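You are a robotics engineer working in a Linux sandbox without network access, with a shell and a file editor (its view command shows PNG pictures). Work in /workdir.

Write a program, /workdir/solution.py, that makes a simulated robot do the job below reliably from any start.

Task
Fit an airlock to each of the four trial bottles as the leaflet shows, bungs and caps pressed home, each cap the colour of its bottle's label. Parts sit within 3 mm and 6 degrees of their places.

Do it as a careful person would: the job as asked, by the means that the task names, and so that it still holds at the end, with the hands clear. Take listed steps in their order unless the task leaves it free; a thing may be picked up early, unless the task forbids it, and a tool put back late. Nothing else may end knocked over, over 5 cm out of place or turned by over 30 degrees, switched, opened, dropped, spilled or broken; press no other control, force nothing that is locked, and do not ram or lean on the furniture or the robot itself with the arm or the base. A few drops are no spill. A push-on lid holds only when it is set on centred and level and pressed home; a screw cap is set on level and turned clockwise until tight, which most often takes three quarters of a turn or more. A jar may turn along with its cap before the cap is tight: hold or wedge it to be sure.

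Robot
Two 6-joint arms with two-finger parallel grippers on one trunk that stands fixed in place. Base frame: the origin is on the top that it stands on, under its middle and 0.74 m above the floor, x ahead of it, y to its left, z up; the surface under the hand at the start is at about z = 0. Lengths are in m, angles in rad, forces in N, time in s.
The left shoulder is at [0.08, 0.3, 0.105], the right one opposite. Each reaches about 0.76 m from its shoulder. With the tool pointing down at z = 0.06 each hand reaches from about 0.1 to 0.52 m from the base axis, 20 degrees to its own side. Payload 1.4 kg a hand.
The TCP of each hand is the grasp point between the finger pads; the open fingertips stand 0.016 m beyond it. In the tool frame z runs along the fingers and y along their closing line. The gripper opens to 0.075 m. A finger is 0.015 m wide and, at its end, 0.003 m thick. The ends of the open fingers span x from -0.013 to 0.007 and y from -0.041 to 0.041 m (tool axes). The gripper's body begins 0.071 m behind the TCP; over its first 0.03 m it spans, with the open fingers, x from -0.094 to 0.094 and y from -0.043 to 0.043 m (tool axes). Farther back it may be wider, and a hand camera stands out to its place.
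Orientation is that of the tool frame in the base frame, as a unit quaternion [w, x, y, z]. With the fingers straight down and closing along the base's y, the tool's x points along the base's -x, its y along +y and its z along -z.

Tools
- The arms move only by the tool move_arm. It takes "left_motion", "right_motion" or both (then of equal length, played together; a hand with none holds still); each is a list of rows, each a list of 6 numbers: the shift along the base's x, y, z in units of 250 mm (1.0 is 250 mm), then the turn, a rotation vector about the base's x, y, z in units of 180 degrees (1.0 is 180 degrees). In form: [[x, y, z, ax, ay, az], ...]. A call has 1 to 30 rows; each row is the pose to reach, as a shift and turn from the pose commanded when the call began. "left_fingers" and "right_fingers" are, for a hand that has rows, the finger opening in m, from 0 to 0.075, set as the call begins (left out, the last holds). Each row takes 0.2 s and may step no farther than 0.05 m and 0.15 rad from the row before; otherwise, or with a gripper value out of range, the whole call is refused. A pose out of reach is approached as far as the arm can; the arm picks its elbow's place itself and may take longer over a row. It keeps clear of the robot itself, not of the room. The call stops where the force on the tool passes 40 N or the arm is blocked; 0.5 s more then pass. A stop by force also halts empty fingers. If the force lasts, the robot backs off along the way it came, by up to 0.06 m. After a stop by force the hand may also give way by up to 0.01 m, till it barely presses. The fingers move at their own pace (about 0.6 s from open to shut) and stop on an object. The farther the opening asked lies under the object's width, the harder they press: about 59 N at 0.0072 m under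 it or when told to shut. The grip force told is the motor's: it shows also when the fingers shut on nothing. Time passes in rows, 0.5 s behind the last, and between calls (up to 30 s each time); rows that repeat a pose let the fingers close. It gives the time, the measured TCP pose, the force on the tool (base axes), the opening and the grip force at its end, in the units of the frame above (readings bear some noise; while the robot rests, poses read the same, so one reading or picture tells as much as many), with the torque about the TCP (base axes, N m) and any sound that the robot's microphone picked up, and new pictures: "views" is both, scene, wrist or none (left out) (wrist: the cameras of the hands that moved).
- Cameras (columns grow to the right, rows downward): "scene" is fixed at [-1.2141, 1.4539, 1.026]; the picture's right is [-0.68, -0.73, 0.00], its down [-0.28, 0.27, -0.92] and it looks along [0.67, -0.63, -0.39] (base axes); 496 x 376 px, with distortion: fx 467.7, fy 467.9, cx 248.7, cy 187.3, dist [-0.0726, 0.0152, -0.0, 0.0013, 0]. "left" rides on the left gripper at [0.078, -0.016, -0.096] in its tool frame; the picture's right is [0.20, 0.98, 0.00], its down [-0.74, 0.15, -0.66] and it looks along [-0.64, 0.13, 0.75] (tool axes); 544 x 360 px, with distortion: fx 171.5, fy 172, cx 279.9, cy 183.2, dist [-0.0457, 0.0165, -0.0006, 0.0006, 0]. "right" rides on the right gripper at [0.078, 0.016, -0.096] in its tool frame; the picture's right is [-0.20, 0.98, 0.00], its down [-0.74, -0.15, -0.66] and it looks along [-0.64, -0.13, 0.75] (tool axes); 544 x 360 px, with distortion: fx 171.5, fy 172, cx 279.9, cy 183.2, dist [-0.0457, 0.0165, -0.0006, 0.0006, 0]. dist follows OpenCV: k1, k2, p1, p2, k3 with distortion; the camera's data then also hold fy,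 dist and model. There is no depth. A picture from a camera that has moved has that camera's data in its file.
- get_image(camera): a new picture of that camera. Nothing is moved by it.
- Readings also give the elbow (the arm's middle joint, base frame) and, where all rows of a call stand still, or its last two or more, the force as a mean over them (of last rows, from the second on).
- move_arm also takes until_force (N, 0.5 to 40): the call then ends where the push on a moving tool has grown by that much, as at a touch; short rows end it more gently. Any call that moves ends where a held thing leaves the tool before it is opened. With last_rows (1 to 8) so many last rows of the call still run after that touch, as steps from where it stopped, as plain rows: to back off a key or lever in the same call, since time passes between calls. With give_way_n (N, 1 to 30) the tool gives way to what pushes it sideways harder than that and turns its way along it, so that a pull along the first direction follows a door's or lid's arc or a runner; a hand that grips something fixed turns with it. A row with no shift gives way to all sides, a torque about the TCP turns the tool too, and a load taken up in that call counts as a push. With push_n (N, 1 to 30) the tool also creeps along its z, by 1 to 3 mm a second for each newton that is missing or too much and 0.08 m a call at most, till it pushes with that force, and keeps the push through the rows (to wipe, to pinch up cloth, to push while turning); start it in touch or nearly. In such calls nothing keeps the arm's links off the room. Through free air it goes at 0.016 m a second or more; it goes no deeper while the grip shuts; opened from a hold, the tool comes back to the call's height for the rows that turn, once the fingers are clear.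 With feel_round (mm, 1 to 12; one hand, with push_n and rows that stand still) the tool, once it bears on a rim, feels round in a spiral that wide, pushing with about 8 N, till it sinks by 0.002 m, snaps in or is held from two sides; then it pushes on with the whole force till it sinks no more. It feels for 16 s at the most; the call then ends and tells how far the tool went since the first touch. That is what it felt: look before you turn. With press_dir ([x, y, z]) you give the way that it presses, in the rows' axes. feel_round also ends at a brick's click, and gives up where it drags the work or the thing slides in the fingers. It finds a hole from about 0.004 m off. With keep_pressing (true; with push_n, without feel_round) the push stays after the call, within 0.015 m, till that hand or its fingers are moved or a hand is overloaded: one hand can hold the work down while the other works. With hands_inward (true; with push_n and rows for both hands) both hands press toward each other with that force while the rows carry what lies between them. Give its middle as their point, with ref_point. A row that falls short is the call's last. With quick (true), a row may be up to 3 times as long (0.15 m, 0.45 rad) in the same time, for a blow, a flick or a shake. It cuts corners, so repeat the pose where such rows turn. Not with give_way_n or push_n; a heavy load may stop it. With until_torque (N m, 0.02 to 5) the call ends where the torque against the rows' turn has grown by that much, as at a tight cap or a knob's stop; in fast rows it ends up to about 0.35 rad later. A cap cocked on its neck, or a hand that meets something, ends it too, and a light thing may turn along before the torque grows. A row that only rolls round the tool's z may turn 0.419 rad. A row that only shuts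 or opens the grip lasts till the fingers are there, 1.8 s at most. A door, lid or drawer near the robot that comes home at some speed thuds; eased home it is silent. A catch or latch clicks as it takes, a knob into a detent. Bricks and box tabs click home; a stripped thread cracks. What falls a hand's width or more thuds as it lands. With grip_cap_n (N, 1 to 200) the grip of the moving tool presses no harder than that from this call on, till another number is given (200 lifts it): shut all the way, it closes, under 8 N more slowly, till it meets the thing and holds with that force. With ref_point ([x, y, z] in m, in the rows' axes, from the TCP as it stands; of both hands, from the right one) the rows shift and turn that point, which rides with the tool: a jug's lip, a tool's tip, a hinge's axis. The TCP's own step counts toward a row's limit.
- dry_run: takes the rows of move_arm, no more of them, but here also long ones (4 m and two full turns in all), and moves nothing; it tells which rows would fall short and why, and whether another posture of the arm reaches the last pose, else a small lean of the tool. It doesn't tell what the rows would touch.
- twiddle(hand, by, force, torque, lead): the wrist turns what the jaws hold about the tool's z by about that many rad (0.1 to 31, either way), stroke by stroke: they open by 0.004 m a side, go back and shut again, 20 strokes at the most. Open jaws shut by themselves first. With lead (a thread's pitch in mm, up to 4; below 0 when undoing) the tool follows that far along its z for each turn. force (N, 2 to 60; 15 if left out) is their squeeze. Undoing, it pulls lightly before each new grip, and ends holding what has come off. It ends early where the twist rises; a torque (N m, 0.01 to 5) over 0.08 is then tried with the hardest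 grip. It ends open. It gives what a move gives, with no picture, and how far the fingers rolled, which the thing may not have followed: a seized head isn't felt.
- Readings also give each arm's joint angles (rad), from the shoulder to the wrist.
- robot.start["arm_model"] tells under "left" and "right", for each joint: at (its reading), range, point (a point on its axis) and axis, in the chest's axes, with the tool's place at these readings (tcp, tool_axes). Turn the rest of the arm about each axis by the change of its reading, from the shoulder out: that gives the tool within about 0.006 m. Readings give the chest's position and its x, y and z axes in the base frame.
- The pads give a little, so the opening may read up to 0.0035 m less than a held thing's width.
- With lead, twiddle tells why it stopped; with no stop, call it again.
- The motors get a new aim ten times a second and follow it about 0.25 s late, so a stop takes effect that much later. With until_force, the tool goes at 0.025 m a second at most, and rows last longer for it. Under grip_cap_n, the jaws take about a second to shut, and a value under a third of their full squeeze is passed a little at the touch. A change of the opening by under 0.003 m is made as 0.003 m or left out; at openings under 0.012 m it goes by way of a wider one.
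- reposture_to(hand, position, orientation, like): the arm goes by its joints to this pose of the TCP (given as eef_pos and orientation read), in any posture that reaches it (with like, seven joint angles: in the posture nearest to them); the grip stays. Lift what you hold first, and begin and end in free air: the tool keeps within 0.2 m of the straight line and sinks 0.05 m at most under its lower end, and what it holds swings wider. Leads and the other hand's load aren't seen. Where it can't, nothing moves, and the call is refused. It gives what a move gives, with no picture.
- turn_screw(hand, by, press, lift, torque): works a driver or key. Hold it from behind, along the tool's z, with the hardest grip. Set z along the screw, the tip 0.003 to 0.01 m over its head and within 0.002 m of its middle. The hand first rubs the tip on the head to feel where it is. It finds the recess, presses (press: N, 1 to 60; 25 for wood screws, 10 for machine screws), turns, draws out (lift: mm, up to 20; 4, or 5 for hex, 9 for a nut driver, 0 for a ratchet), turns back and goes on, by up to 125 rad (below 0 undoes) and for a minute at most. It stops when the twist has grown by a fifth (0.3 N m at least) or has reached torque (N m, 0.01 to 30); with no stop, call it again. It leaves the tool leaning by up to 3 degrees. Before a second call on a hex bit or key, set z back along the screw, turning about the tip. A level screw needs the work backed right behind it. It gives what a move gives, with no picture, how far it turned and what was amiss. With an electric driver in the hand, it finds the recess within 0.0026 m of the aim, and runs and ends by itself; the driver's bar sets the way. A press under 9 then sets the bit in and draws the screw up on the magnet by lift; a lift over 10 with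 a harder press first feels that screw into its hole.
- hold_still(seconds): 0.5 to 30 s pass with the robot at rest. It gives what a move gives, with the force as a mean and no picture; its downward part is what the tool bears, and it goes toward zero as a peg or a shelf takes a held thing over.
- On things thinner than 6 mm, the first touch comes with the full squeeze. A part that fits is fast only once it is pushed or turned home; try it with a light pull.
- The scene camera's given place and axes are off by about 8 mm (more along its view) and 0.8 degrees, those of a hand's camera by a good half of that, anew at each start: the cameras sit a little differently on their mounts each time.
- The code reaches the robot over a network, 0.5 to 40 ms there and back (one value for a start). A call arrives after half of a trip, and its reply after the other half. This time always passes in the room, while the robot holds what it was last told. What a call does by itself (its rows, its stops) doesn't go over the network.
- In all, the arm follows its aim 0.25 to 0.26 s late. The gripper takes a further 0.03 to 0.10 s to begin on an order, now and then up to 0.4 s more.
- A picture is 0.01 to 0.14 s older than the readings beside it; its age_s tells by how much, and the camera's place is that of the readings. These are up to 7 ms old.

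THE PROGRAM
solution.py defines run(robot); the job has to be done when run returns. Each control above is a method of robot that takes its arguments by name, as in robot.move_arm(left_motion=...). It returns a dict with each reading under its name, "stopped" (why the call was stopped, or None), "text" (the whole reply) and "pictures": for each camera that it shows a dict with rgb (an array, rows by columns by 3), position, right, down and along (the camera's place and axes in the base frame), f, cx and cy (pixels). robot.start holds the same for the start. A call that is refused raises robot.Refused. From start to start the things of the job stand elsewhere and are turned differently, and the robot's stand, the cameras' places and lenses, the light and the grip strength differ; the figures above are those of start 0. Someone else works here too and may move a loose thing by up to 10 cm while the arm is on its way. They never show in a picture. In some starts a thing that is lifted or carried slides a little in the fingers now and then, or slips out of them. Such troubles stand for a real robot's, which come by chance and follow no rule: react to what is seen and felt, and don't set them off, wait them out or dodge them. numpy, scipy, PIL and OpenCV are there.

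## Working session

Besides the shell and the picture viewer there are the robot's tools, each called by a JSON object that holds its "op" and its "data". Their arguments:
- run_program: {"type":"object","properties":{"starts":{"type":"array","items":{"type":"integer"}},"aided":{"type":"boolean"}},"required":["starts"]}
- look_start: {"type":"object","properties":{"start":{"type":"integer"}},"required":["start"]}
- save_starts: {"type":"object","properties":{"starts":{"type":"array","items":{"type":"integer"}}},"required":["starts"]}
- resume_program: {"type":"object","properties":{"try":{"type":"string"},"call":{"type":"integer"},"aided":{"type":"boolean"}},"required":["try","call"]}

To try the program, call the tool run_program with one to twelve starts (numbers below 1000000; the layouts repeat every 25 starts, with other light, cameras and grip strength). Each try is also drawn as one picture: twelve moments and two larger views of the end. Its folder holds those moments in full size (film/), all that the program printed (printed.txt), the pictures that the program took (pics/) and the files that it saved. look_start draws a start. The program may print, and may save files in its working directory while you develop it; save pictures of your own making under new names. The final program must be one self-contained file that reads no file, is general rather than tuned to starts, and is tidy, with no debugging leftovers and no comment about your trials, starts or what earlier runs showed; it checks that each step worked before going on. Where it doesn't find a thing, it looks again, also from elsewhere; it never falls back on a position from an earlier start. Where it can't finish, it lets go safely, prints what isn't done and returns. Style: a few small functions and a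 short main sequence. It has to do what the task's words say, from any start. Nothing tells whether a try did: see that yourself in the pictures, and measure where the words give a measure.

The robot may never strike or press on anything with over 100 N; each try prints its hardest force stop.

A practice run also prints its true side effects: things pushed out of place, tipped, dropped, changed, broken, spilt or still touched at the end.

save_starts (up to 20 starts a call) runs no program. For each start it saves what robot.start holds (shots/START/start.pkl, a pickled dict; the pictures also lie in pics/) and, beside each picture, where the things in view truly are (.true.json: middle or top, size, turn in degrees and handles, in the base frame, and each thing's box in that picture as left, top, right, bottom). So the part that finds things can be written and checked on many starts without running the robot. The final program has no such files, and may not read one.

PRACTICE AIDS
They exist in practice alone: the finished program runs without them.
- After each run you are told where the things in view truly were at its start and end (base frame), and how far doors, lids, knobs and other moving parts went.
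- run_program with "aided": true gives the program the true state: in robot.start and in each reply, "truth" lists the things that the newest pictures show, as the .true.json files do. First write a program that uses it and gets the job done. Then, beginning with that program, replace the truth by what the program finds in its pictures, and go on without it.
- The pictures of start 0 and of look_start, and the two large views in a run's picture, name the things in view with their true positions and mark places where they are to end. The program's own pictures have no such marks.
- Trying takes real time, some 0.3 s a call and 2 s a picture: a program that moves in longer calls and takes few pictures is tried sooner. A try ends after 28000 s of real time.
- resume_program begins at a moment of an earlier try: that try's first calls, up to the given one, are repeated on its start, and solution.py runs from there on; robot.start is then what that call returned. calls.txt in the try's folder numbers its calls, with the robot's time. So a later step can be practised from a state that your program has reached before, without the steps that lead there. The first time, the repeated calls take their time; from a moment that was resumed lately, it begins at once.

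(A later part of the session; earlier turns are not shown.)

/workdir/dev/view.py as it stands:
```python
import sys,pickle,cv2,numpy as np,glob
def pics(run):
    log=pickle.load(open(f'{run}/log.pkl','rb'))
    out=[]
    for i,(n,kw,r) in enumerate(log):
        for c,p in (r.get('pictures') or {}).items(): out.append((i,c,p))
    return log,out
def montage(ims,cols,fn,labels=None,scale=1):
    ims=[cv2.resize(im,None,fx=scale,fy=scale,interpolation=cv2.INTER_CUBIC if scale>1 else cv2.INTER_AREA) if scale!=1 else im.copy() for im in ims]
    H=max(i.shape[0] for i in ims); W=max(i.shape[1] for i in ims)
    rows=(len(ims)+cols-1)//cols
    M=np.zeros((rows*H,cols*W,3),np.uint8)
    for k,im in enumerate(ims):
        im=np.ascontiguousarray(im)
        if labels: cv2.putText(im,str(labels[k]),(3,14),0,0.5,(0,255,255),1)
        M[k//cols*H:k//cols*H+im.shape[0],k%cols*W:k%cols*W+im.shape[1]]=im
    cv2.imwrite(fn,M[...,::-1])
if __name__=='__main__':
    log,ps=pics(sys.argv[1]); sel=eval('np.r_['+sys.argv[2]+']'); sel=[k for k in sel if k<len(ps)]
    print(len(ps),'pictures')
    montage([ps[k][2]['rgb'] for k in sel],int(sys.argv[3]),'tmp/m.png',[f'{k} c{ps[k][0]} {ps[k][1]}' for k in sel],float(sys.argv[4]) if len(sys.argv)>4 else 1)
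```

```bash
cd /workdir && cat src/e_arms.py && cat src/i_bench.py
```

```text
# ---------------------------------------------------------------------------- the arms

WIDE_OPEN = 0.075
FINGER = np.array([[7, 0, 11], [-6, 0, 11], [7, 3, 11], [-6, 3, 11], [7, 0, -80], [7, 28, -62], [7, 28, -82],
                   [-58, 0, -40], [-90, 0, -60], [-90, 28, -80]]) / 1000
PALM = np.array([[x, y, z] for x in (-94, 7) for y in (-46, 46) for z in (-66, -140)]) / 1000

# Balls (x, y, z, radius) that cover a finger, the rest of the hand, and the upper arm, forearm and wrist.
FINGER_BALLS = np.array([[4, 1, 11, 3], [-4, 1, 11, 3], [2, 3, 2, 5], [-9, 3, 1, 5], [0, 6, -11, 7], [-17, 6, -12, 7],
                         [-3, 9, -26, 11], [-28, 8, -27, 11], [-8, 14, -48, 17], [-44, 14, -52, 18],
                         [-76, 14, -69, 20], [-8, 14, -72, 18]]) / 1000
HAND_BALLS = np.array([[-18, 24, -82, 27], [-18, -24, -82, 27], [-68, 24, -82, 29], [-68, -24, -82, 29],
                       [-44, 0, -120, 37], [-44, 0, -166, 38], [5, 0, -124, 11], [30, 0, -121, 12],
                       [55, 0, -118, 17]]) / 1000
LINK_BALLS = {1: np.array([[0, 0, 190, 45], [0, 0, 264, 58]]) / 1000,
              2: np.array([[-50, 0, 50, 50], [-60, 0, 100, 40], [-60, 0, 150, 40], [-60, 0, 200, 40]]) / 1000,
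              3: np.array([[0, 0, 0, 47], [-66, 0, 74, 44], [-40, 0, 30, 38]]) / 1000}
CAMERA_BALL = np.array([0, 0, -0.018, 0.021])
STIFFNESS = np.array([70, 70, 70, 9, 9, 9])     # of the joints, in N m per rad
BACKLASH = np.array([0.0017, 0, 0, 0, 0, 0])    # how far a joint that bears no weight trails its motor
FOOT = Scene([Thing(cone(0, 0.118, 0.056) + box(0.038, 0.101, 0, 0.06), np.eye(4))])
UPPER_ARM = Scene([Thing(cone(0, 0.264, 0.033), np.eye(4))])


class Trouble(Exception):
    """A step did not go as planned, near this place."""

    def __init__(self, what, place=BLOCK.place):
        super().__init__(what)
        self.place = place * [1, 1, 0] + 0.045 * UP


def eased(count):
    share = np.arange(1, count + 1) / count
    return share * share * (3 - 2 * share)


class Arm:
    """One arm: its readings, what it holds, and its moves, all in true poses in the board's frame."""

    def __init__(self, robot, side):
        self.robot, self.side, self.other, self.table_colour = robot, side, None, None
        self.shunned = []       # joint angles that the arm has lately failed to get to
        self.load, self.grip, self.radius, self.heard = None, None, 0, ""
        self.foot = np.array([*robot.start["arm_model"][side]["point"][0][:2], 0])
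        self.joints = np.zeros(6)
        self.take(robot.start)
        self.aim = self.reading
        picture = robot.start["pictures"][side]
        axes = Rotation.from_matrix(np.transpose([picture[k] for k in ("right", "down", "along")])).as_matrix()
        self.model = Calibration(frame(self.foot), inverse(self.reading) @ frame(picture["position"] - self.foot, axes))

    def take(self, reply):
        rotation = Rotation.from_quat(np.roll(reply[self.side + "_orientation"], -1)).as_matrix()
        self.reading = frame(np.array(reply[self.side + "_eef_pos"]) - self.foot, rotation)
        motors, self.opening = joints_for(self.reading), reply[self.side + "_gripper_width"]
        self.joints = np.fmin(np.fmax(self.joints, motors - BACKLASH), motors + BACKLASH)

    @property
    def tool(self):
        return self.model.tool(self.joints)

    def send(self, aims, fingers=None, **options):
        """Play aims, given as the arm would read them. Returns why it stopped, if it did."""
        if fingers is not None:
            options[self.side + "_fingers"] = float(np.clip(fingers, 0, WIDE_OPEN))
        for first in range(0, len(aims), 30):
            rows = step_between(self.aim, np.array(aims[first:first + 30])) / np.repeat([0.25, np.pi], 3)
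            try:
                reply = self.robot.move_arm(**{self.side + "_motion": rows.tolist()}, **options)
            except self.robot.Refused as refusal:
                return str(refusal)
            self.take(reply)
            self.other.take(reply)
            self.aim, self.heard = aims[first:first + 30][-1], self.heard + str(reply.get("heard", ""))
            stopped = reply["stopped"] or next((reply[key] for key in reply if "out of reach" in key), None)
            if stopped:
                self.aim = self.reading
                return stopped
            if self.load and fingers is None and not self.holds():
                return f"the {self.load.kind.name} has slipped"

    def swing(self, joints, **options):
        """Go straight in joint space."""
        start = joints_for(self.aim)
        samples = tool_at(start + np.linspace(0, 1, 21)[:, None] * (joints - start))
        steps = step_between(samples[:-1], samples[1:])
        count = int(30 * max(length(steps[:, :3]).max() / 0.04, length(steps[:, 3:]).max() / 0.13)) + 1
        aims = tool_at(start + np.append(eased(count), 1)[:, None] * (joints - start))
        stopped = self.send(aims, **options)
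        miss = step_between(self.aim, self.reading)
        self.aim = nudged(self.aim, 0.5 * miss)
        if stopped or length(miss[:3]) > 0.02 or length(miss[3:]) > 0.1:
            self.aim = self.reading
            raise self.held_up(joints, stopped or "it fell short")

    def move(self, aims):
        stopped = self.send(aims)
        if stopped:
            raise self.held_up(self.joints, stopped)

    def held_up(self, joints, why):
        """The trouble to report. The posture is shunned from now on, unless it is only that the load slipped."""
        if not self.load or self.holds():
            self.shunned.append(joints)
        return Trouble(f"the {self.side} arm was held up: {why}", self.tool[:3, 3])

    def step_to(self, tool):
        joints = self.model.joints(tool)
        if joint_slack(joints) < -0.03:
            raise Trouble(f"the {self.side} arm cannot reach that far")
        return step_between(tool_at(self.joints), tool_at(joints))

    def glide(self, tool, pace=0.012):
        """Go straight to a pose nearby, making up for what the arm misses its aim by at present."""
        step = self.step_to(tool)
        count = int(1.5 * max(length(step[:3]) / pace, length(step[3:]) / 0.1)) + 1
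        self.move(nudged(self.aim, np.append(eased(count), 1)[:, None] * step))

    def settle(self, tool, point=np.zeros(3), tolerance=0.0005):
        """Bring a point of the hand right over its place. Friction repeats itself if the hand comes from above."""
        for attempt in range(14):
            miss = carry(tool, point[None])[0] - carry(self.tool, point[None])[0]
            if attempt and length(miss * [1, 1, 0.4]) < tolerance * (1 + 0.06 * attempt):
                return
            step = self.step_to(tool if attempt < 2 else shifted(self.tool, miss.clip(-0.002, 0.002)))
            aim = nudged(self.aim, step * (0.7 if attempt else 1))
            self.move(shifted(aim, np.array([[0.005], [0.005], [0.0025], [0], [0]]) * UP))

    def bent(self, joints, point, force):
        """The aim that makes the soft joints, at these angles, press the point straight down."""
        links = self.model.links(joints)[..., :6, :, :]
        axes = (links[..., :3, :3] @ AXES[..., None])[..., 0]
        return joints - force * np.cross(axes, point[..., None, :] - links[..., :3, 3])[..., 2] / STIFFNESS

    def press(self, joints, point, force):
        """Returns whether the arm could build up the force."""
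        start, end = joints_for(self.aim), self.bent(joints, point, force)
        count = int(np.abs(end - start).max() / 0.03) + 2
        return not self.send(tool_at(start + np.append(eased(count), 1)[:, None] * (end - start)))

    def set_fingers(self, opening, **options):
        self.send([self.aim] * 2, opening, **options)

    def grab(self, part, radius):
        """Close the fingers on a part where it has this radius."""
        self.send([self.aim] * 7, fingers=0, grip_cap_n=part.kind.squeeze)
        self.load, self.grip, self.radius = part, inverse(self.tool) @ part.pose, radius
        self.grip[1, 3] = 0

    def holds(self):
        return -0.009 < self.opening - 2 * self.radius < 0.004 and self.opening > 0.003

    def tip(self):
        """The held part's lower end, in the tool's frame."""
        return self.grip[:3, 3] - self.load.kind.half_length * self.grip[:3, 2]

    def tool_joints(self, pose):
        """The joint angles that bring the held part to a pose."""
        return self.model.joints(pose @ inverse(self.grip))

    def look(self):
        picture = self.robot.get_image(camera=self.side)["pictures"][self.side]
        view = View(picture, self.joints, self.model.camera(self.joints), self.table_colour)
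        self.blank_out(view)
        return view

    def blank_out(self, view):
        """Mark what this hand covers in a view."""
        for corners in (PALM, *((FINGER + [0, self.opening / 2, 0]) * [1, side, 1] for side in (1, -1))):
            hull = cv2.convexHull(view.project(carry(self.tool, corners)).round().astype(np.int32))
            cv2.fillConvexPoly(view.free, hull, 0)
            cv2.polylines(view.free, [hull], True, 0, 4)

    def held(self):
        """The part in the fingers, if any, at its present pose."""
        if self.load:
            self.load.pose = self.tool @ self.grip
        return [self.load] if self.load else []

    def balls(self, links, opening):
        """Centres and radii of balls that cover the arm, given the frames of its links."""
        finger = FINGER_BALLS + [0, opening / 2, 0, 0]
        camera = np.append(carry(self.model.mount, CAMERA_BALL[None, :3]), CAMERA_BALL[3])
        hand = np.vstack([finger, finger * [1, -1, 1, 1], HAND_BALLS, camera])
        groups = {**LINK_BALLS, 6: hand}
        centres = np.concatenate([carry(links[..., i, :, :], group[:, :3]) for i, group in groups.items()], -2)
        return centres, np.concatenate([group[:, 3] for group in groups.values()])

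    def readiness(self, joints):
        """From 0 to 1: how far joint angles are from the arm's limits, from those that it failed to get to,
        and from a stretched elbow or a wrist bent far aside, where its readings are least true.
        """
        slack, joints = joint_slack(joints), np.nan_to_num(joints)
        apart = length(joints[..., None, :] - np.reshape(self.shunned, (-1, 6))).min(-1, initial=1)
        truth = ramp(joints[..., 2], 0.45, 0.95) * ramp(np.abs(joints[..., 4]), 1.55, 0.85)
        return ramp(slack, 0.03, 0.2) * ramp(apart, 0.1, 0.5) * truth

    def own_room(self, joints, opening):
        """How far the wrist and the hand keep from this arm's foot and upper arm, as the robot reckons it."""
        links, first = link_frames(joints), len(LINK_BALLS[1]) + len(LINK_BALLS[2])
        centres, radii = self.balls(links, opening)
        centres, radii = centres[..., first:, :], radii[first:]
        beside_arm = carry(inverse(links[..., 1, :, :]), centres)
        return np.minimum(FOOT.gaps(centres, radii), UPPER_ARM.gaps(beside_arm, radii)).min(-1)

    def clearance(self, joints, scene):
        """The least distance of the arm and its load from the scene and from the arm itself."""
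        gaps = scene.gaps(*self.balls(self.model.links(joints), self.opening)).min(-1)
        gaps = np.minimum(gaps, self.own_room(joints, self.opening) + 0.008)
        if self.load:
            balls, poses = self.load.kind.balls, self.model.tool(joints) @ self.grip
            gaps = np.minimum(gaps, scene.gaps(carry(poses, balls[:, :3]), balls[:, 3]).min(-1))
        return gaps

    def as_thing(self):
        centres, radii = self.balls(self.model.links(self.joints), self.opening)
        return Thing(Shape(np.c_[centres, np.outer(radii, [1, 1, 0.85]), np.ones(len(radii))], []), np.eye(4))
# ---------------------------------------------------------------------------- the bench

SEARCH_PLACES = [np.array([x, y, 0.02]) for x in (-0.19, 0.08) for y in (-0.42, -0.26, -0.09, 0.09, 0.26, 0.42)]
ROUND_ABOUT = 0.012 * np.vstack([np.zeros(3), np.eye(3), -np.eye(3)])


class Bench:
    """What is known of the arms, the furniture and the parts."""

    def __init__(self, robot):
        self.arms = left, right = Arm(robot, "left"), Arm(robot, "right")
        left.other, right.other = right, left
        self.fixtures, self.loose, self.fitted, self.not_there = list(FURNITURE), [], [], []
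        self.backdrops = [WALLS]    # what pale parts are hard to make out against
        self.strictness = 1.0       # lowered whenever a whole search fails

    def survey(self):
        """Calibrate both arms and find the parts. Returns the colours of the labels."""
        views = [view for arm in self.arms for view in self.take_bearings(arm)]
        self.backdrops.append(find_leaflet(views, Scene(FURNITURE)))
        self.fixtures.append(self.backdrops[-1])
        for _ in range(2):
            self.find_missing(views)
        return read_labels(views, Scene(FURNITURE))[0]

    def take_bearings(self, arm):
        views, scene = look_round(arm), Scene(FURNITURE)
        arm.model.find_board(views)
        arm.model.fit(views, [MAT, RACK, BLOCK], scene, [28, 22, 16, 12], keep=False)
        arm.model.fit(views, LANDMARKS, scene, [9, 6, 4, 3, 2, 2])
        arm.table_colour = table_colour(views, scene)
        for view in views:
            view.table_colour = arm.table_colour
        foot = arm.model.foot[:3, 3] * [1, 1, 0]
        self.fixtures.append(Thing(cone(0, 0.15, 0.055) + box(0.045, 0.105, 0, 0.025), frame(foot)))
        self.fixtures.append(Thing(cone(0, 0.9, 0.04), frame(foot - arm.foot)))
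        return views

    def things(self, *but):
        """All that stands on the table."""
        return self.fixtures + [part for part in self.loose + self.fitted if part not in but]

    def around(self, arm, *but):
        """All that an arm has to keep clear of."""
        return self.things(*but) + [arm.other.as_thing()]

    def landmarks(self):
        return LANDMARKS + [part for part in self.fitted if part.kind in (BUNG, BODY)]

    def missing(self):
        wanted = list(ALL_PARTS)
        for part in self.loose + self.fitted + [arm.load for arm in self.arms if arm.load]:
            wanted.remove((part.kind, part.colour))
        return wanted

    def find_missing(self, views):
        found = find_parts(self.missing(), views, self.things() + self.not_there, 0.33 * self.strictness)
        for part in found:
            if part.kind is CUP:
                part.sure = turn_closed_end_up(part, views, Scene(self.things())) > 1 and part.axis[2] > 0.9
        self.loose += found

    def search(self, near):
        """Look over the table, from a place outward, until no part is missing."""
        views = []
        for place in [near] + sorted(SEARCH_PLACES, key=lambda place: length(place - near)):
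            if not self.missing():
                return
            views += self.look_at(place, UP, 0.22)
            if len(views) > 1:
                self.find_missing(views)
        self.not_there, self.strictness = [], 0.85 * self.strictness

    def go(self, arm, joints):
        """Bring the arm to these joint angles, after the other arm has made way if it must."""
        line = np.linspace(arm.joints, joints, 12)[1:]
        crowded = arm.clearance(line, Scene([arm.other.as_thing()])).min() < 0.015
        stops = [] if crowded else route(arm, joints, Scene(self.around(arm)))
        if not stops:
            self.park(arm.other)
            stops = route(arm, joints, Scene(self.around(arm)))
        if not stops:
            raise arm.held_up(joints, "there is no free way")
        follow(arm, stops)

    def park(self, arm):
        follow(arm, route(arm, posture(arm, REST), Scene(self.around(arm))))

    def back_off(self, arm):
        """Draw the hand out straight: upward with a load, else on the line that gets it clear soonest."""
        tool, share = arm.tool, np.linspace(0, 1, 5)[:, None]
        ways = np.vstack([UP] if arm.load else [share * UP - (1 - share) * tool[:3, 2], tool[:3, 0], tool[:3, 0] + UP])
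        lines = shifted(tool, unit(ways)[:, None] * np.arange(0, 0.08, 0.005)[:, None])
        joints = arm.model.joints(lines)
        room = arm.clearance(np.nan_to_num(joints), Scene(self.around(arm)))
        room = np.where(joint_slack(joints) > 0, room.clip(None, 0.014), -0.02)
        best = np.argmax(room.sum(1) + 10 * room[:, 1:9].min(1))
        if room[best].argmax():
            arm.glide(lines[best, room[best].argmax()])

    def look(self, arm):
        view = arm.look()
        held = [part for each in self.arms for part in each.held()]
        arm.model.fit([view], self.landmarks(), Scene(self.around(arm) + held), [4, 3, 2, 2])
        return view

    def viewpoint(self, arm, place, axis, distance, subject):
        """A merit and joint angles for a clear view of a place, slanting down and about along the axis."""
        ways, rolls = unit(RANDOM.normal(0, 1, (8000, 3)) + UP), RANDOM.uniform(-np.pi, np.pi, (8000, 1))
        cameras = frame_along(place + ways * distance * RANDOM.uniform(0.9, 1.7, (8000, 1)), -ways)
        cameras[:, :3, :3] @= turn(rolls * UP) @ turn([-0.45, 0, 0])
        joints = np.vstack([arm.joints, arm.model.joints(cameras @ inverse(arm.model.mount))])
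        joints = joints[arm.readiness(joints) > 0.5]
        cameras = arm.model.camera(joints)
        sight, travel = cameras[:, :3, 3] - place, length(joints - arm.joints)
        aside = unit(carry(inverse(cameras), place[None])[:, 0]) - [0, -0.435, 0.9]
        merit = (ramp(length(aside * [0.5, 1, 1]), 0.22, 0.12)
                 * ramp(np.abs(unit(sight) @ axis), 0.1, 0.75) * ramp(np.abs(unit(sight)[:, 2] - 0.6), 0.6, 0.15)
                 * ramp(np.abs(length(sight) - distance), 0.35, 0.02) * ramp(travel, 12, 0))
        best, screens = np.argsort(-merit)[:600], Scene(self.around(arm, subject))
        scene = Scene(self.around(arm) + [Thing(arm.other.as_thing().shape, frame(-LIFT * UP))])
        merit = merit[best] * ramp(arm.clearance(joints[best], scene), 0.02, 0.03)
        merit *= np.mean([~screens.hides(point, cameras[best, :3, 3]) for point in place + ROUND_ABOUT], 0) ** 2
        merit *= 1 - 0.6 * Scene(self.backdrops).hides(place, place - sight[best] * place[2] / sight[best, 2:])
        return merit.max(), joints[best[merit.argmax()]]

    def look_at(self, place, axis, distance, subject=None):
        """A picture of a place by the nearer empty hand that can get a good one, if any can."""
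        for arm in sorted(self.arms * 2, key=lambda arm: length(arm.model.foot[:3, 3] - place)):
            merit, joints = (0, None) if arm.load else self.viewpoint(arm, place, axis, distance, subject)
            if merit > 0.04:
                with suppress(Trouble):
                    follow(arm, route(arm, joints, Scene(self.around(arm))))
                    return [self.look(arm)]
        return []
```

```bash
cd /workdir && cat tmp/ihs.py && cat dev/trace.py && cat dev/tail_log.py && cat dev/sum.py
```

```text
import sys; sys.path.insert(0,'tmp')
from ih import *
from multiprocessing import Pool
def load(run):
    fn=f'cache/ih_{run}.pkl'
    if not os.path.exists(fn):
        H=[h for h in hand_cases(f'runs/{run}') if len(h['views'])==2 and h['true'] and (h['n']<400 or 'start116' not in run)]
        for h in H: h['views']=[{**v.__dict__,'image':None} for v in h['views']]
        pickle.dump(H,open(fn,'wb'))
    H=pickle.load(open(fn,'rb'))
    for h in H:
        V=[]
        for d in h['views']: v=View.__new__(View); v.__dict__=d; v.image=cv2.GaussianBlur(v.rgb.astype(np.float32),(0,0),.7); V.append(v)
        h['views']=V
    return H
def one(run):
    cv2.setNumThreads(1); out=[]
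    for h in load(run):
        b,arm,V=setup(h); find_in_hand(b,arm,V); e,tl=err(h,arm.load); out.append((run[-3:],h['n'],h['kind'],e,tl,h['true']['tilt']))
    return out
def stats(runs,show=2.2):
    R=sum(Pool(2).map(one,runs),[])
    for k in KINDS:
        E=np.array([r[3] for r in R if r[2]==k]); T=np.array([r[4]-r[5] for r in R if r[2]==k])
        if len(E): print(' ',k,len(E),'mean',E.mean(0).round(1),'rms xy %.2f z %.2f tilt %.2f'%(np.sqrt((E[:,:2]**2).sum(1).mean()),np.sqrt((E[:,2]**2).mean()),np.sqrt((T**2).mean())),*[f'{r[0]}/{r[1]}:{length(r[3][:2]):.1f}' for r in R if r[2]==k and length(r[3][:2])>show])
if __name__=='__main__':
    runs=[os.path.basename(r) for p in sys.argv[1].split(',') for r in sorted(glob.glob(f'runs/{p}'))]
    for s in sys.argv[2:] or ['']:
        exec(s,lib.__dict__); print(s); stats(runs)


# ---- dev tracing (not part of the final program)
import traceback
def wrap(name,after=None,before=None,owner=None):
    f=getattr(owner,name) if owner else globals()[name]
    def g(*a,**k):
        if before: before(*a,**k)
        r=f(*a,**k)
        if after: after(r,*a,**k)
        return r
    setattr(owner,name,g) if owner else globals().__setitem__(name,g)
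LOG=[]; G={}
def note(*a):
    r=G['robot']; LOG.append(f"c{r.n} t{r.last['time']:.0f} "+' '.join(map(str,a)))
def tn(part): return true_near(G['bench'],part) or ''
wrap('__init__',lambda r,b,robot:G.update(bench=b),owner=Bench)
wrap('__init__',lambda r,t,what,*a:note('TROUBLE',what),owner=Trouble)
wrap('plan',lambda m,b,parts,goal:note('plan',m.arm.side,m.part.colour,m.part.place*1000,f'tilt {np.degrees(np.arccos(m.part.axis[2].clip(-1,1))):.0f} pitch {np.degrees(np.arctan2(-m.grasp[2,0],-m.grasp[2,2])):.0f} merit {m.merit:.2f}','goal' if m.goal is goal else f'DETOUR {m.goal[:3,3]*1000}'))
wrap('refine',lambda r,*a,**k:G.update(score=r))
wrap('look_closely',lambda r,b,p,v:note('  close',r,f"{G['score']:.2f}",tn(p)),lambda b,p,v:G.update(old=p.pose))
wrap('turn_closed_end_up',lambda r,p,*a:note('  end',f'{r:.2f}',p.place*1000,p.axis))
wrap('grab',lambda r,a,*_:note('  grab',f'w {a.opening*1000:.1f} g {gripf(a):.0f}'),owner=Arm)
wrap('viewpoint',lambda r,b,a,place,axis,d,sj:note('  view',a.side,f'{r[0]:.2f}',(a.model.camera(r[1])[:3,3]-place)*1000,f'dq {length(r[1]-a.joints):.1f}') if not a.load else 0,owner=Bench)
wrap('fit_grip',lambda r,*a:G.setdefault('fs',[]).append(r[0]))
def _fih(r,b,a,v):
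    note('  hand',len(v),'%.2f/%.2f'%tuple(G['fs'][-2:]),(step_between(G['grip'],a.grip)*SC)[[0,1,2,4]],tn(a.load))
    G.setdefault('hands',[]).append(dict(n=G['robot'].n,kind=a.load.kind.name,colour=a.load.colour,tool=a.tool,old=G['grip'],new=a.grip,side=a.side,opening=a.opening,mount=a.model.mount,fitted=[(p.kind.name,p.pose) for p in b.fitted],cams=[a.side,a.other.side,a.other.side],views=[(x.pose,x.joints,x.table_colour) for x in v],truth=G['robot'].truth,origin=board_origin(b)))
wrap('find_in_hand',_fih,lambda b,a,v:G.update(grip=a.grip))
wrap('glide',lambda r,a,*_,**k:G.setdefault('gl',[]).append(a.load and (a.held()[0].place,force(a)[2])),owner=Arm)
wrap('slide_in',lambda r,a,goal:note('  slide',r,*[f'{(p-goal[:3,3])*1000}/{f:.0f}' for p,f in G['gl'][:None if r else -1]]),lambda *a:G.update(gl=[]))
def _home(r,a,tool,point=None,tolerance=0):
    if tolerance==.0004:
        g=tool@a.grip; note('  home',(a.held()[0].place-g[:3,3])*1000,g[:3,3]*1000,tn(a.load))
        if INSIDE:
            v=[a.other.look(),a.look()][::-1]; b=G['bench']
            G.setdefault('inside',[]).append(dict(n=G['robot'].n,kind='cup',colour='cup',tool=a.tool,old=a.grip,new=a.grip,goal=g,side=a.side,opening=a.opening,mount=a.model.mount,fitted=[(p.kind.name,p.pose) for p in b.fitted],cams=[a.side,a.other.side],views=[(x.pose,x.joints,x.table_colour) for x in v],truth=G['robot'].truth,origin=board_origin(b)))
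wrap('settle',_home,owner=Arm)
wrap('drop_in',lambda r,a,g:note('  drop',r,tn(a.load)))
INSIDE=True
wrap('grip_anew',lambda r,*a:note('  REGRIP'))
wrap('press',lambda r,a,j,p,f:G.setdefault('pr',[]).append(f"{f:.0f}:{a.held()[0].place[2]*1000:.0f}/{force(a)[2]:.0f}"),owner=Arm)
wrap('press_home',lambda r,a:note('  press',r,a.heard,*G.pop('pr',[])))
wrap('find_missing',lambda r,b,v:note('  missing',len(v),[c for k,c in b.missing()]),owner=Bench)
def _fit(r,b,kind,colour,neck):
    note('FIT',colour,r)
    if CHECKPOINTS: checkpoint(b,G['labels'])
wrap('fit',_fit)
def _sv(r,b):
    G['labels']=r; note('labels',r)
    if CHECKPOINTS: checkpoint(b,r)
wrap('survey',_sv,owner=Bench)
CHECKPOINTS=True; RESUME=None; _print=print; print=lambda *a:0
_run=run
def run(robot):
    G['robot']=robot=Logged(robot); t0=time.process_time()
    try:
        if RESUME:
            bench,labels=restore(robot,*RESUME); G.update(bench=bench,labels=labels); _fit0=fit; done=[len(bench.fitted)]
            def fit1(*a):
                done[0]-=1; return done[0]>=0 or _fit0(*a)
            bench.survey=lambda:labels
            globals().update(Bench=lambda r:bench,fit=fit1)
        _run(robot)
    except Exception: note(traceback.format_exc()[-900:]); _print(LOG[-1][-300:])
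    finally:
        open('trace.txt','w').write('\n'.join(LOG)); pickle.dump(G.get('hands'),open('hands.pkl','wb')); pickle.dump(G.get('inside'),open('inside.pkl','wb')); robot.save()
        _print(f"calls {robot.n} time {robot.last['time']:.0f} cpu {time.process_time()-t0:.0f} fitted {len(G['bench'].fitted)}")


import pickle, time, os, glob
np.set_printoptions(precision=1,suppress=True,linewidth=190)
SC=np.r_[[1000]*3,[57.3]*3]
LIMIT=1100
class Logged:
    def __init__(s,robot):
        s.robot=robot; s.start=robot.start; s.Refused=robot.Refused; s.log=[('start',{},robot.start)]; s.last=robot.start; s.truth=robot.start.get('truth',[]); s.base=0
    def __getattr__(s,name):
        def call(**kw):
            if s.n>LIMIT: raise RuntimeError('call limit')
            r=getattr(s.robot,name)(**kw); s.log.append((name,kw,r))
            if 'time' in r: s.last=r
            if r.get('truth'): s.truth=r['truth']
            return r
        return call
    @property
    def n(s): return s.base+len(s.log)-1
    def save(s): pickle.dump(s.log,open('log.pkl','wb'))
class _P(pickle.Pickler):
    def persistent_id(s,o):
        if isinstance(o,Logged): return 'robot'
        if isinstance(o,type) and globals().get(o.__name__) is o: return o.__name__
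        if isinstance(o,Kind): return o.name.upper()
        if isinstance(o,Thing):
            for k in ('MAT','TABLE','BLOCK','RACK'):
                if o is globals()[k]: return k
        if isinstance(o,np.ndarray) and o.dtype==np.float32 and o.shape==(360,544): return 'map'
def checkpoint(bench,extra=None):
    robot=bench.arms[0].robot; state={k:v for k,v in bench.__dict__.items() if k!='survey'}
    _P(open(f'cp{robot.n}.pkl','wb')).dump((state,extra))
def restore(robot,run,n):
    class U(pickle.Unpickler):
        def persistent_load(s,k): return robot if k=='robot' else None if k=='map' else globals()[k]
    state,extra=U(open(f'/workdir/runs/{run}/cp{n}.pkl','rb')).load(); bench=Bench.__new__(Bench); bench.__dict__=state
    if robot is not None: robot.base=n
    bench.__dict__.setdefault('backdrops',[WALLS]+[f for f in bench.fixtures if len(f.shape.solids)==1 and abs(f.pose[0,2])>.3])
    for a,o in zip(bench.arms,bench.arms[::-1]): a.other=o; a.__dict__.setdefault('shunned',[np.full(6,9.)])
    return bench,extra
def board_origin(bench):
    a=bench.arms[0]; m=a.foot-a.model.foot[:3,3]
    return np.array([min((.305,.355),key=lambda x:abs(x-m[0])),min((-.1,-.05,0,.05,.1),key=lambda y:abs(y-m[1])),0])
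def true_near(bench,part):
    "error (mm) of the part's place against the newest truth, true tilt, own tilt"
    T=[t for t in bench.arms[0].robot.truth if t['name'].endswith(part.kind.name)]
    if not T: return None
    o=board_origin(bench); t=min(T,key=lambda t:length(np.array(t['centre'])-o-part.place))
    return f"err {(part.place+o-t['centre'])*1000} tilt {np.degrees(np.arccos(part.axis[2].clip(-1,1))):.1f}/{t['tilt']} true {(np.array(t['centre'])-o)*1000}"
def force(arm): r=arm.robot.last; return np.array(r[arm.side+'_wrist_force'])
def gripf(arm): return arm.robot.last[arm.side+'_gripper_force']
import sys,re; sys.path.insert(0,'dev')
from lib import *
exec(open('dev/tail_log.py').read())
from collections import Counter
for run in sorted(r for p in sys.argv[1].split(',') for r in glob.glob(f'runs/{p}*')):
    name=os.path.basename(run); T=open(run+'/trace.txt').read().splitlines(); tr=Counter(); first={}
    for l in T:
        if 'TROUBLE' in l: k=l.split('TROUBLE ')[1][:60]; tr[k]+=1; first.setdefault(k,l.split()[0])
    s=f"{name[4:]} {T[-1].split()[0][:8]} fit {sum('FIT' in l and 'True' in l for l in T)} slidefail {sum('slide False' in l for l in T)} regrip {sum('REGRIP' in l for l in T)} detour {sum('DETOUR' in l for l in T)} replan {sum('close False' in l for l in T)} looks {sum('missing' in l for l in T)} alone {sum('hand 1' in l for l in T)}"
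    log=pickle.load(open(run+'/log.pkl','rb')); cps=sorted(int(f.split('cp')[-1][:-4]) for f in glob.glob(run+'/cp*')); cups={}; rack=[]
    if cps:
        B,_=restore(None,name,cps[0]); o=board_origin(B)
        for n,kw,r in log:
            for t in r.get('truth',[]):
                p=np.array(t['centre'])-o; k=np.argmin(length(NECKS[:,:2]-p[:2]))
                if t['name'].endswith('cup') and .19<p[2]<.231 and length(p[:2]-NECKS[k,:2])<.012: cups[k]=((p-NECKS[k])[:2]*1000).round().astype(int).tolist()
                if 'stand' in t['name']: rack=((p[:2]-[-.06,0])*1000).round().astype(int).tolist()+[t['yaw']]
    print(s,'cups',*[str(cups.get(k,'-')).replace(' ','') for k in range(4)],'rack',*rack)
    for k,v in tr.items(): print('     ',first[k],f'{v}x',k)
    if any('Traceback' in l or 'Error' in l for l in T): print('      ',*T[-4:],sep='\n       ')
```

```bash
cd /workdir; cat tmp/back7.py; cat tmp/fall.py; cat tmp/ih.py
```

```text
import sys; sys.path.insert(0,'dev')
from lib import *
exec(open('tmp/back5.py').read().split('rows=[]\nfor')[0])
out={}
for r in sorted(glob.glob(f'runs/{sys.argv[1]}*')):
    log=pickle.load(open(r+'/log.pkl','rb')); I=pickle.load(open(r+'/inside.pkl','rb')); H=pickle.load(open(r+'/hands.pkl','rb')); Y={s:history(log,s) for s in('left','right')}
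    for tag,L in (('hover',H),('release',I)):
      for h in L:
        P=(h['tool']@h['new'])[:3,3]; t=min((t for t in h['truth'] if t['name'].endswith(h['kind'])),key=lambda t:length(np.array(t['centre'])-h['origin']-P))
        y=Y[h['side']][:h['n']+1]; q=y[-1][0]; J=jacobian(q); T=tool_at(q); Jp=J[:3]+np.cross(J[3:].T,T[:3,:3]@h['new'][:3,3]).T; p=0
        for d in np.nan_to_num(np.diff([x[0][0] for x in y])): p=np.clip(p+d/.002,-1,1)
        e=(np.array(t['centre'])-h['origin']-P)*1000+Jp[:,0]*p*1.8*(sys.argv[1]<'030'); w=unit(Jp[:,0]); A=np.array([np.cross(w,UP),w,UP]); lag=(y[-1][1]-q)*1000
        if length(e)<5: out.setdefault((h['kind'],tag),[]).append(np.r_[A@e,P[2]*1000,lag[1:4]])
for k,v in out.items(): v=np.array(v); print(k,len(v),'radial,tang,z,height,lag',v.mean(0),v.std(0)[:3],'corr rad~lag',[np.corrcoef(v[:,0],v[:,i])[0,1].round(2) for i in (4,5,6)])
import sys; sys.path.insert(0,'dev')
from lib import *
R=[]
for r in sorted(glob.glob(f'runs/{sys.argv[1]}*')):
    log=pickle.load(open(r+'/log.pkl','rb'))
    for h in pickle.load(open(r+'/inside.pkl','rb')):
        o=h['origin']; neck=min(NECKS,key=lambda q:length(q[:2]-h['goal'][:2,3]))*[1,1,0]
        def at(i,k):
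            for j in range(i,i-6,-1):
                for t in log[j][2].get('truth') or []:
                    c=np.array(t['centre'])-o-neck
                    if length(c[:2])<.008 and t['name'].endswith(k) and c[2]>.17: return np.r_[c*1000,t['tilt'],t['yaw']]
        def last(k):
            for j in range(len(log)-1,0,-1):
                if at(j,k) is not None: return at(j,k)
        n=h['n']; c0,b0=at(n,'cup'),at(n,'body')
        if b0 is None or c0[3]>90: continue
        touch=any(abs((at(i,'body')[4]-b0[4]+180)%360-180)>1 or at(i,'body')[3]>0 for i in range(n,n+5))
        tip=carry(h['tool'],FINGERTIP)[:,2].min()*1000+c0[2]-(h['tool']@h['new'])[2,3]*1000
        R.append((touch,tip-227,c0[2],c0[3],*c0[:2],*(at(n+5,'cup')-c0)[:2],*(last('cup')-at(n+5,'cup'))[:2],*last('cup')[:2],int(r[-3:]),n))
R=np.array(R); np.set_printoptions(precision=2)
for t in (0,1):
    A=R[R[:,0]==t]
    if len(A): print('touch',t,len(A),'clear',np.sort(A[:,1]).round(1),'\n  z %.1f tilt %.1f'%(A[:,2].mean(),A[:,3].mean()),*[f'{nm} {A[:,i:i+2].mean(0)}{A[:,i:i+2].std(0)}' for nm,i in(('held',4),('fall',6),('cap',8),('end',10))])
print('big fall',*[f'{a[12]:.0f}/{a[13]:.0f}:{a[6:8].round()}t{a[3]:.0f}c{a[1]:.1f}' for a in R if length(a[6:8])>1.9])
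print('big cap',*[f'{a[12]:.0f}/{a[13]:.0f}:{a[8:10].round()}' for a in R if length(a[8:10])>1.1])
print('end>=2.5',*[f'{a[12]:.0f}/{a[13]:.0f}:{a[10:12].round()}' for a in R if length(a[10:12])>2.5])
import os; os.environ['OMP_NUM_THREADS']=os.environ['OPENBLAS_NUM_THREADS']='1'
import sys; sys.path.insert(0,'dev')
from lib import *
import lib
class FA(Arm):
    def __init__(s,h):
        s.T=h['tool']; s.opening=h['opening']; s.load=Part(KINDS[h['kind']],s.T@h['old'],h['colour']); s.grip=h['old'].copy()
        class M: mount=h['mount'] if 'mount' in h else inverse(s.T)@[v for v in h['views'] if v.cam==h['side']][0].pose
        s.model=M
    tool=property(lambda s:s.T)
def setup(h):
    arm=FA(h); b=Bench.__new__(Bench); b.fixtures=list(FURNITURE); b.loose=[]; b.fitted=[]
    for t in h['truth']:
        for k in (BUNG,BODY,CAP):
            for n in NECKS:
                if t['name'].endswith(k.name) and length(np.array(t['centre'])-h['origin']-n-k.seat*UP)<.003: b.fitted.append(Part(k,frame(n+k.seat*UP),k.name))
    if 'fitted' in h: b.fitted=[Part(KINDS[k],p,k) for k,p in h['fitted']]
    V=sorted(h['views'],key=lambda v:v.cam!=h['side'])
    for v in V:
        if not hasattr(v,'pose0'):
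            v.pose0=v.pose; arm.blank_out(v)
            if v.cam!=h['side']:
                o=FA(h); o.T=v.pose@inverse(frame([.078,.016 if v.cam=='right' else -.016,-.096],np.array([[-.2,.98,0],[-.74,-.15,-.66],[-.64,-.13,.75]] if v.cam=='right' else [[.2,.98,0],[-.74,.15,-.66],[-.64,.13,.75]]).T)); o.opening=.045; o.blank_out(v)
        v.pose=v.pose0
    return b,arm,V
def err(h,part):
    return (part.place+h['origin']-h['true']['centre'])*1000,np.degrees(np.arccos(part.axis[2].clip(-1,1)))
if __name__=='__main__':
  for run in sys.argv[1].split(','):
    for h in hand_cases(glob.glob(f'runs/{run}*')[0]):
        if len(h['views'])<2 or not h['true'] or h['kind'] not in sys.argv[2]: continue
        b,arm,V=setup(h); t=time.time(); st=find_in_hand(b,arm,V); e,tl=err(h,arm.load); P0=arm.load.pose; g=arm.grip; tip=lambda P:carry(P,-arm.load.kind.half_length*UP[None])[0]
        s=''
        for k in range(3):
            b,arm,V=setup(h); arm.grip=nudged(g,RANDOM.uniform(-1,1,6)*[.006,0,.006,0,.3,0]); find_in_hand(b,arm,V); s+=f' {length(tip(arm.load.pose)-tip(P0))*1000:.1f}'
        print(h['n'],h['kind'],'err',e.round(1),f"tilt {tl:.1f}/{h['true']['tilt']}",'stray',((carry(st,P0[None,:3,3])[0]-P0[:3,3])*1000).round(1),'grip',(step_between(h['old'],g)*SC)[[0,1,2,4]].round(1),'rep',s)
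```

```bash
cd /workdir && export PYTHONPATH=dev:$PYTHONPATH && cat dev/lib.py | head -30; python3 tmp/back7.py 029 2>&1 | tail -20; python3 tmp/fall.py 029 | tail -62
```

```text
import sys,pickle,glob,time,os
sys.path.insert(0,'/workdir/dev')
from view import pics,montage
for _f in sorted(glob.glob('/workdir/src/[a-y]_*.py')): exec(compile(open(_f).read(),_f,'exec'))
np.set_printoptions(precision=2,suppress=True,linewidth=190)
SC=np.r_[[1000]*3,[57.3]*3]
def read_pose(r,h): return frame(np.array(r[h+'_eef_pos'])-[.06,.3 if h=='left' else -.3,0],Rotation.from_quat(np.roll(r[h+'_orientation'],-1)).as_matrix())
def cam_of(p,h): return frame(p['position']-[.06,.3 if h=='left' else -.3,0],Rotation.from_matrix(np.array([p['right'],p['down'],p['along']]).T).as_matrix())
def draw(view,things,scene,sc=2,col=(0,255,0)):
    im=cv2.resize(view.image.clip(0,255).astype(np.uint8),None,fx=sc,fy=sc,interpolation=cv2.INTER_CUBIC)
    for t in things:
        for u in outline(view,t,scene)[1]:
            x,y=((u+.5)*sc-.5).round().astype(int); im[y,x]=col
            im[y:y+1+(sc>2),x:x+2]=col
    return im
class Replay:
    "Arms and calibrated survey views from a logged run"
    def __init__(s,run,n=11):
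        s.name=run; s.log=pickle.load(open(run+'/log.pkl','rb')); s.start=s.log[0][2]; s.Refused=KeyError
        s.arms={h:Arm(s,h) for h in('left','right')}; s.views={h:[] for h in s.arms}; s.truth={}
        for i,(name,kw,r) in enumerate(s.log):
            if 'time' in r and 'left_eef_pos' in r:
                for a in s.arms.values(): a.take(r)
            if all(len(v)>=n for v in s.views.values()): break
            for t in r.get('truth',[]): s.truth[tuple(t['centre'])]=t
            if name=='get_image' and kw['camera']!='scene':
                s.r=r; s.views[kw['camera']].append(s.arms[kw['camera']].look())
        s.at=i
    def get_image(s,camera): return s.r
    def calibrate(s):
('bung', 'hover') 49 radial,tang,z,height,lag [ -0.39   0.01  -0.28 180.58   1.15  -2.    -0.72] [0.84 0.98 0.97] corr rad~lag [np.float64(-0.06), np.float64(-0.05), np.float64(0.06)]
('body', 'hover') 56 radial,tang,z,height,lag [ -0.04   0.41  -0.68 226.71  -0.09  -0.22  -0.61] [1.13 1.73 0.98] corr rad~lag [np.float64(0.22), np.float64(-0.05), np.float64(-0.24)]
('cup', 'hover') 48 radial,tang,z,height,lag [  0.67   0.28   0.08 269.76   4.54  -3.42   1.12] [0.78 0.85 0.78] corr rad~lag [np.float64(0.13), np.float64(-0.16), np.float64(0.03)]
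('cap', 'hover') 56 radial,tang,z,height,lag [  0.42   0.15  -0.38 255.29   4.41  -4.89   3.64] [0.74 0.66 0.57] corr rad~lag [np.float64(-0.27), np.float64(0.21), np.float64(-0.1)]
('cup', 'release') 48 radial,tang,z,height,lag [ -0.09   0.59  -0.28 218.72  -2.43   3.61  -4.12] [0.83 0.93 0.81] corr rad~lag [np.float64(-0.02), np.float64(0.03), np.float64(-0.19)]
touch 0 34 clear [0.3 0.4 0.4 0.5 0.5 0.6 0.6 0.9 1.  1.1 1.1 1.2 1.2 1.4 1.7 1.9 1.9 2.  2.1 2.2 2.2 2.2 2.3 2.3 2.4 2.7 2.8 2.9 3.  3.2 3.3 3.3 3.8 4.6] 
  z 218.6 tilt 1.1 held [-1.    0.12][0.94 0.72] fall [0.32 0.21][1.18 0.8 ] cap [ 0.03 -0.03][0.51 0.51] end [-0.65  0.29][1.26 1.07]
touch 1 13 clear [-0.5 -0.2  0.4  0.4  0.5  0.7  0.7  0.8  1.   1.2  1.8  1.9  3.9] 
  z 218.2 tilt 1.2 held [-1.23  0.15][0.7  0.86] fall [-0.38  0.38][0.74 1.21] cap [ 0.   -0.15][0.68 0.66] end [-1.62  0.38][1.   1.33]
big fall 101/301:[3. 2.]t4c2.1 104/287:[-2.  1.]t2c2.9 104/316:[2. 0.]t2c2.2 106/353:[ 0. -2.]t1c0.7 106/388:[0. 2.]t0c0.4 113/410:[4. 1.]t1c3.0 119/300:[ 2. -1.]t1c0.6 119/362:[-1.  2.]t1c1.8 122/340:[2. 1.]t0c2.3 122/377:[-2.  2.]t1c-0.5
big cap 106/388:[2. 1.] 107/406:[-1.  1.] 113/410:[-1. -1.] 121/370:[1. 1.]
end>=2.5 104/287:[-3.  1.] 106/388:[0. 3.] 111/443:[-3.  0.] 113/381:[-3.  0.] 117/406:[-3. -0.] 119/362:[-3.  1.] 122/377:[-2.  2.]
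```

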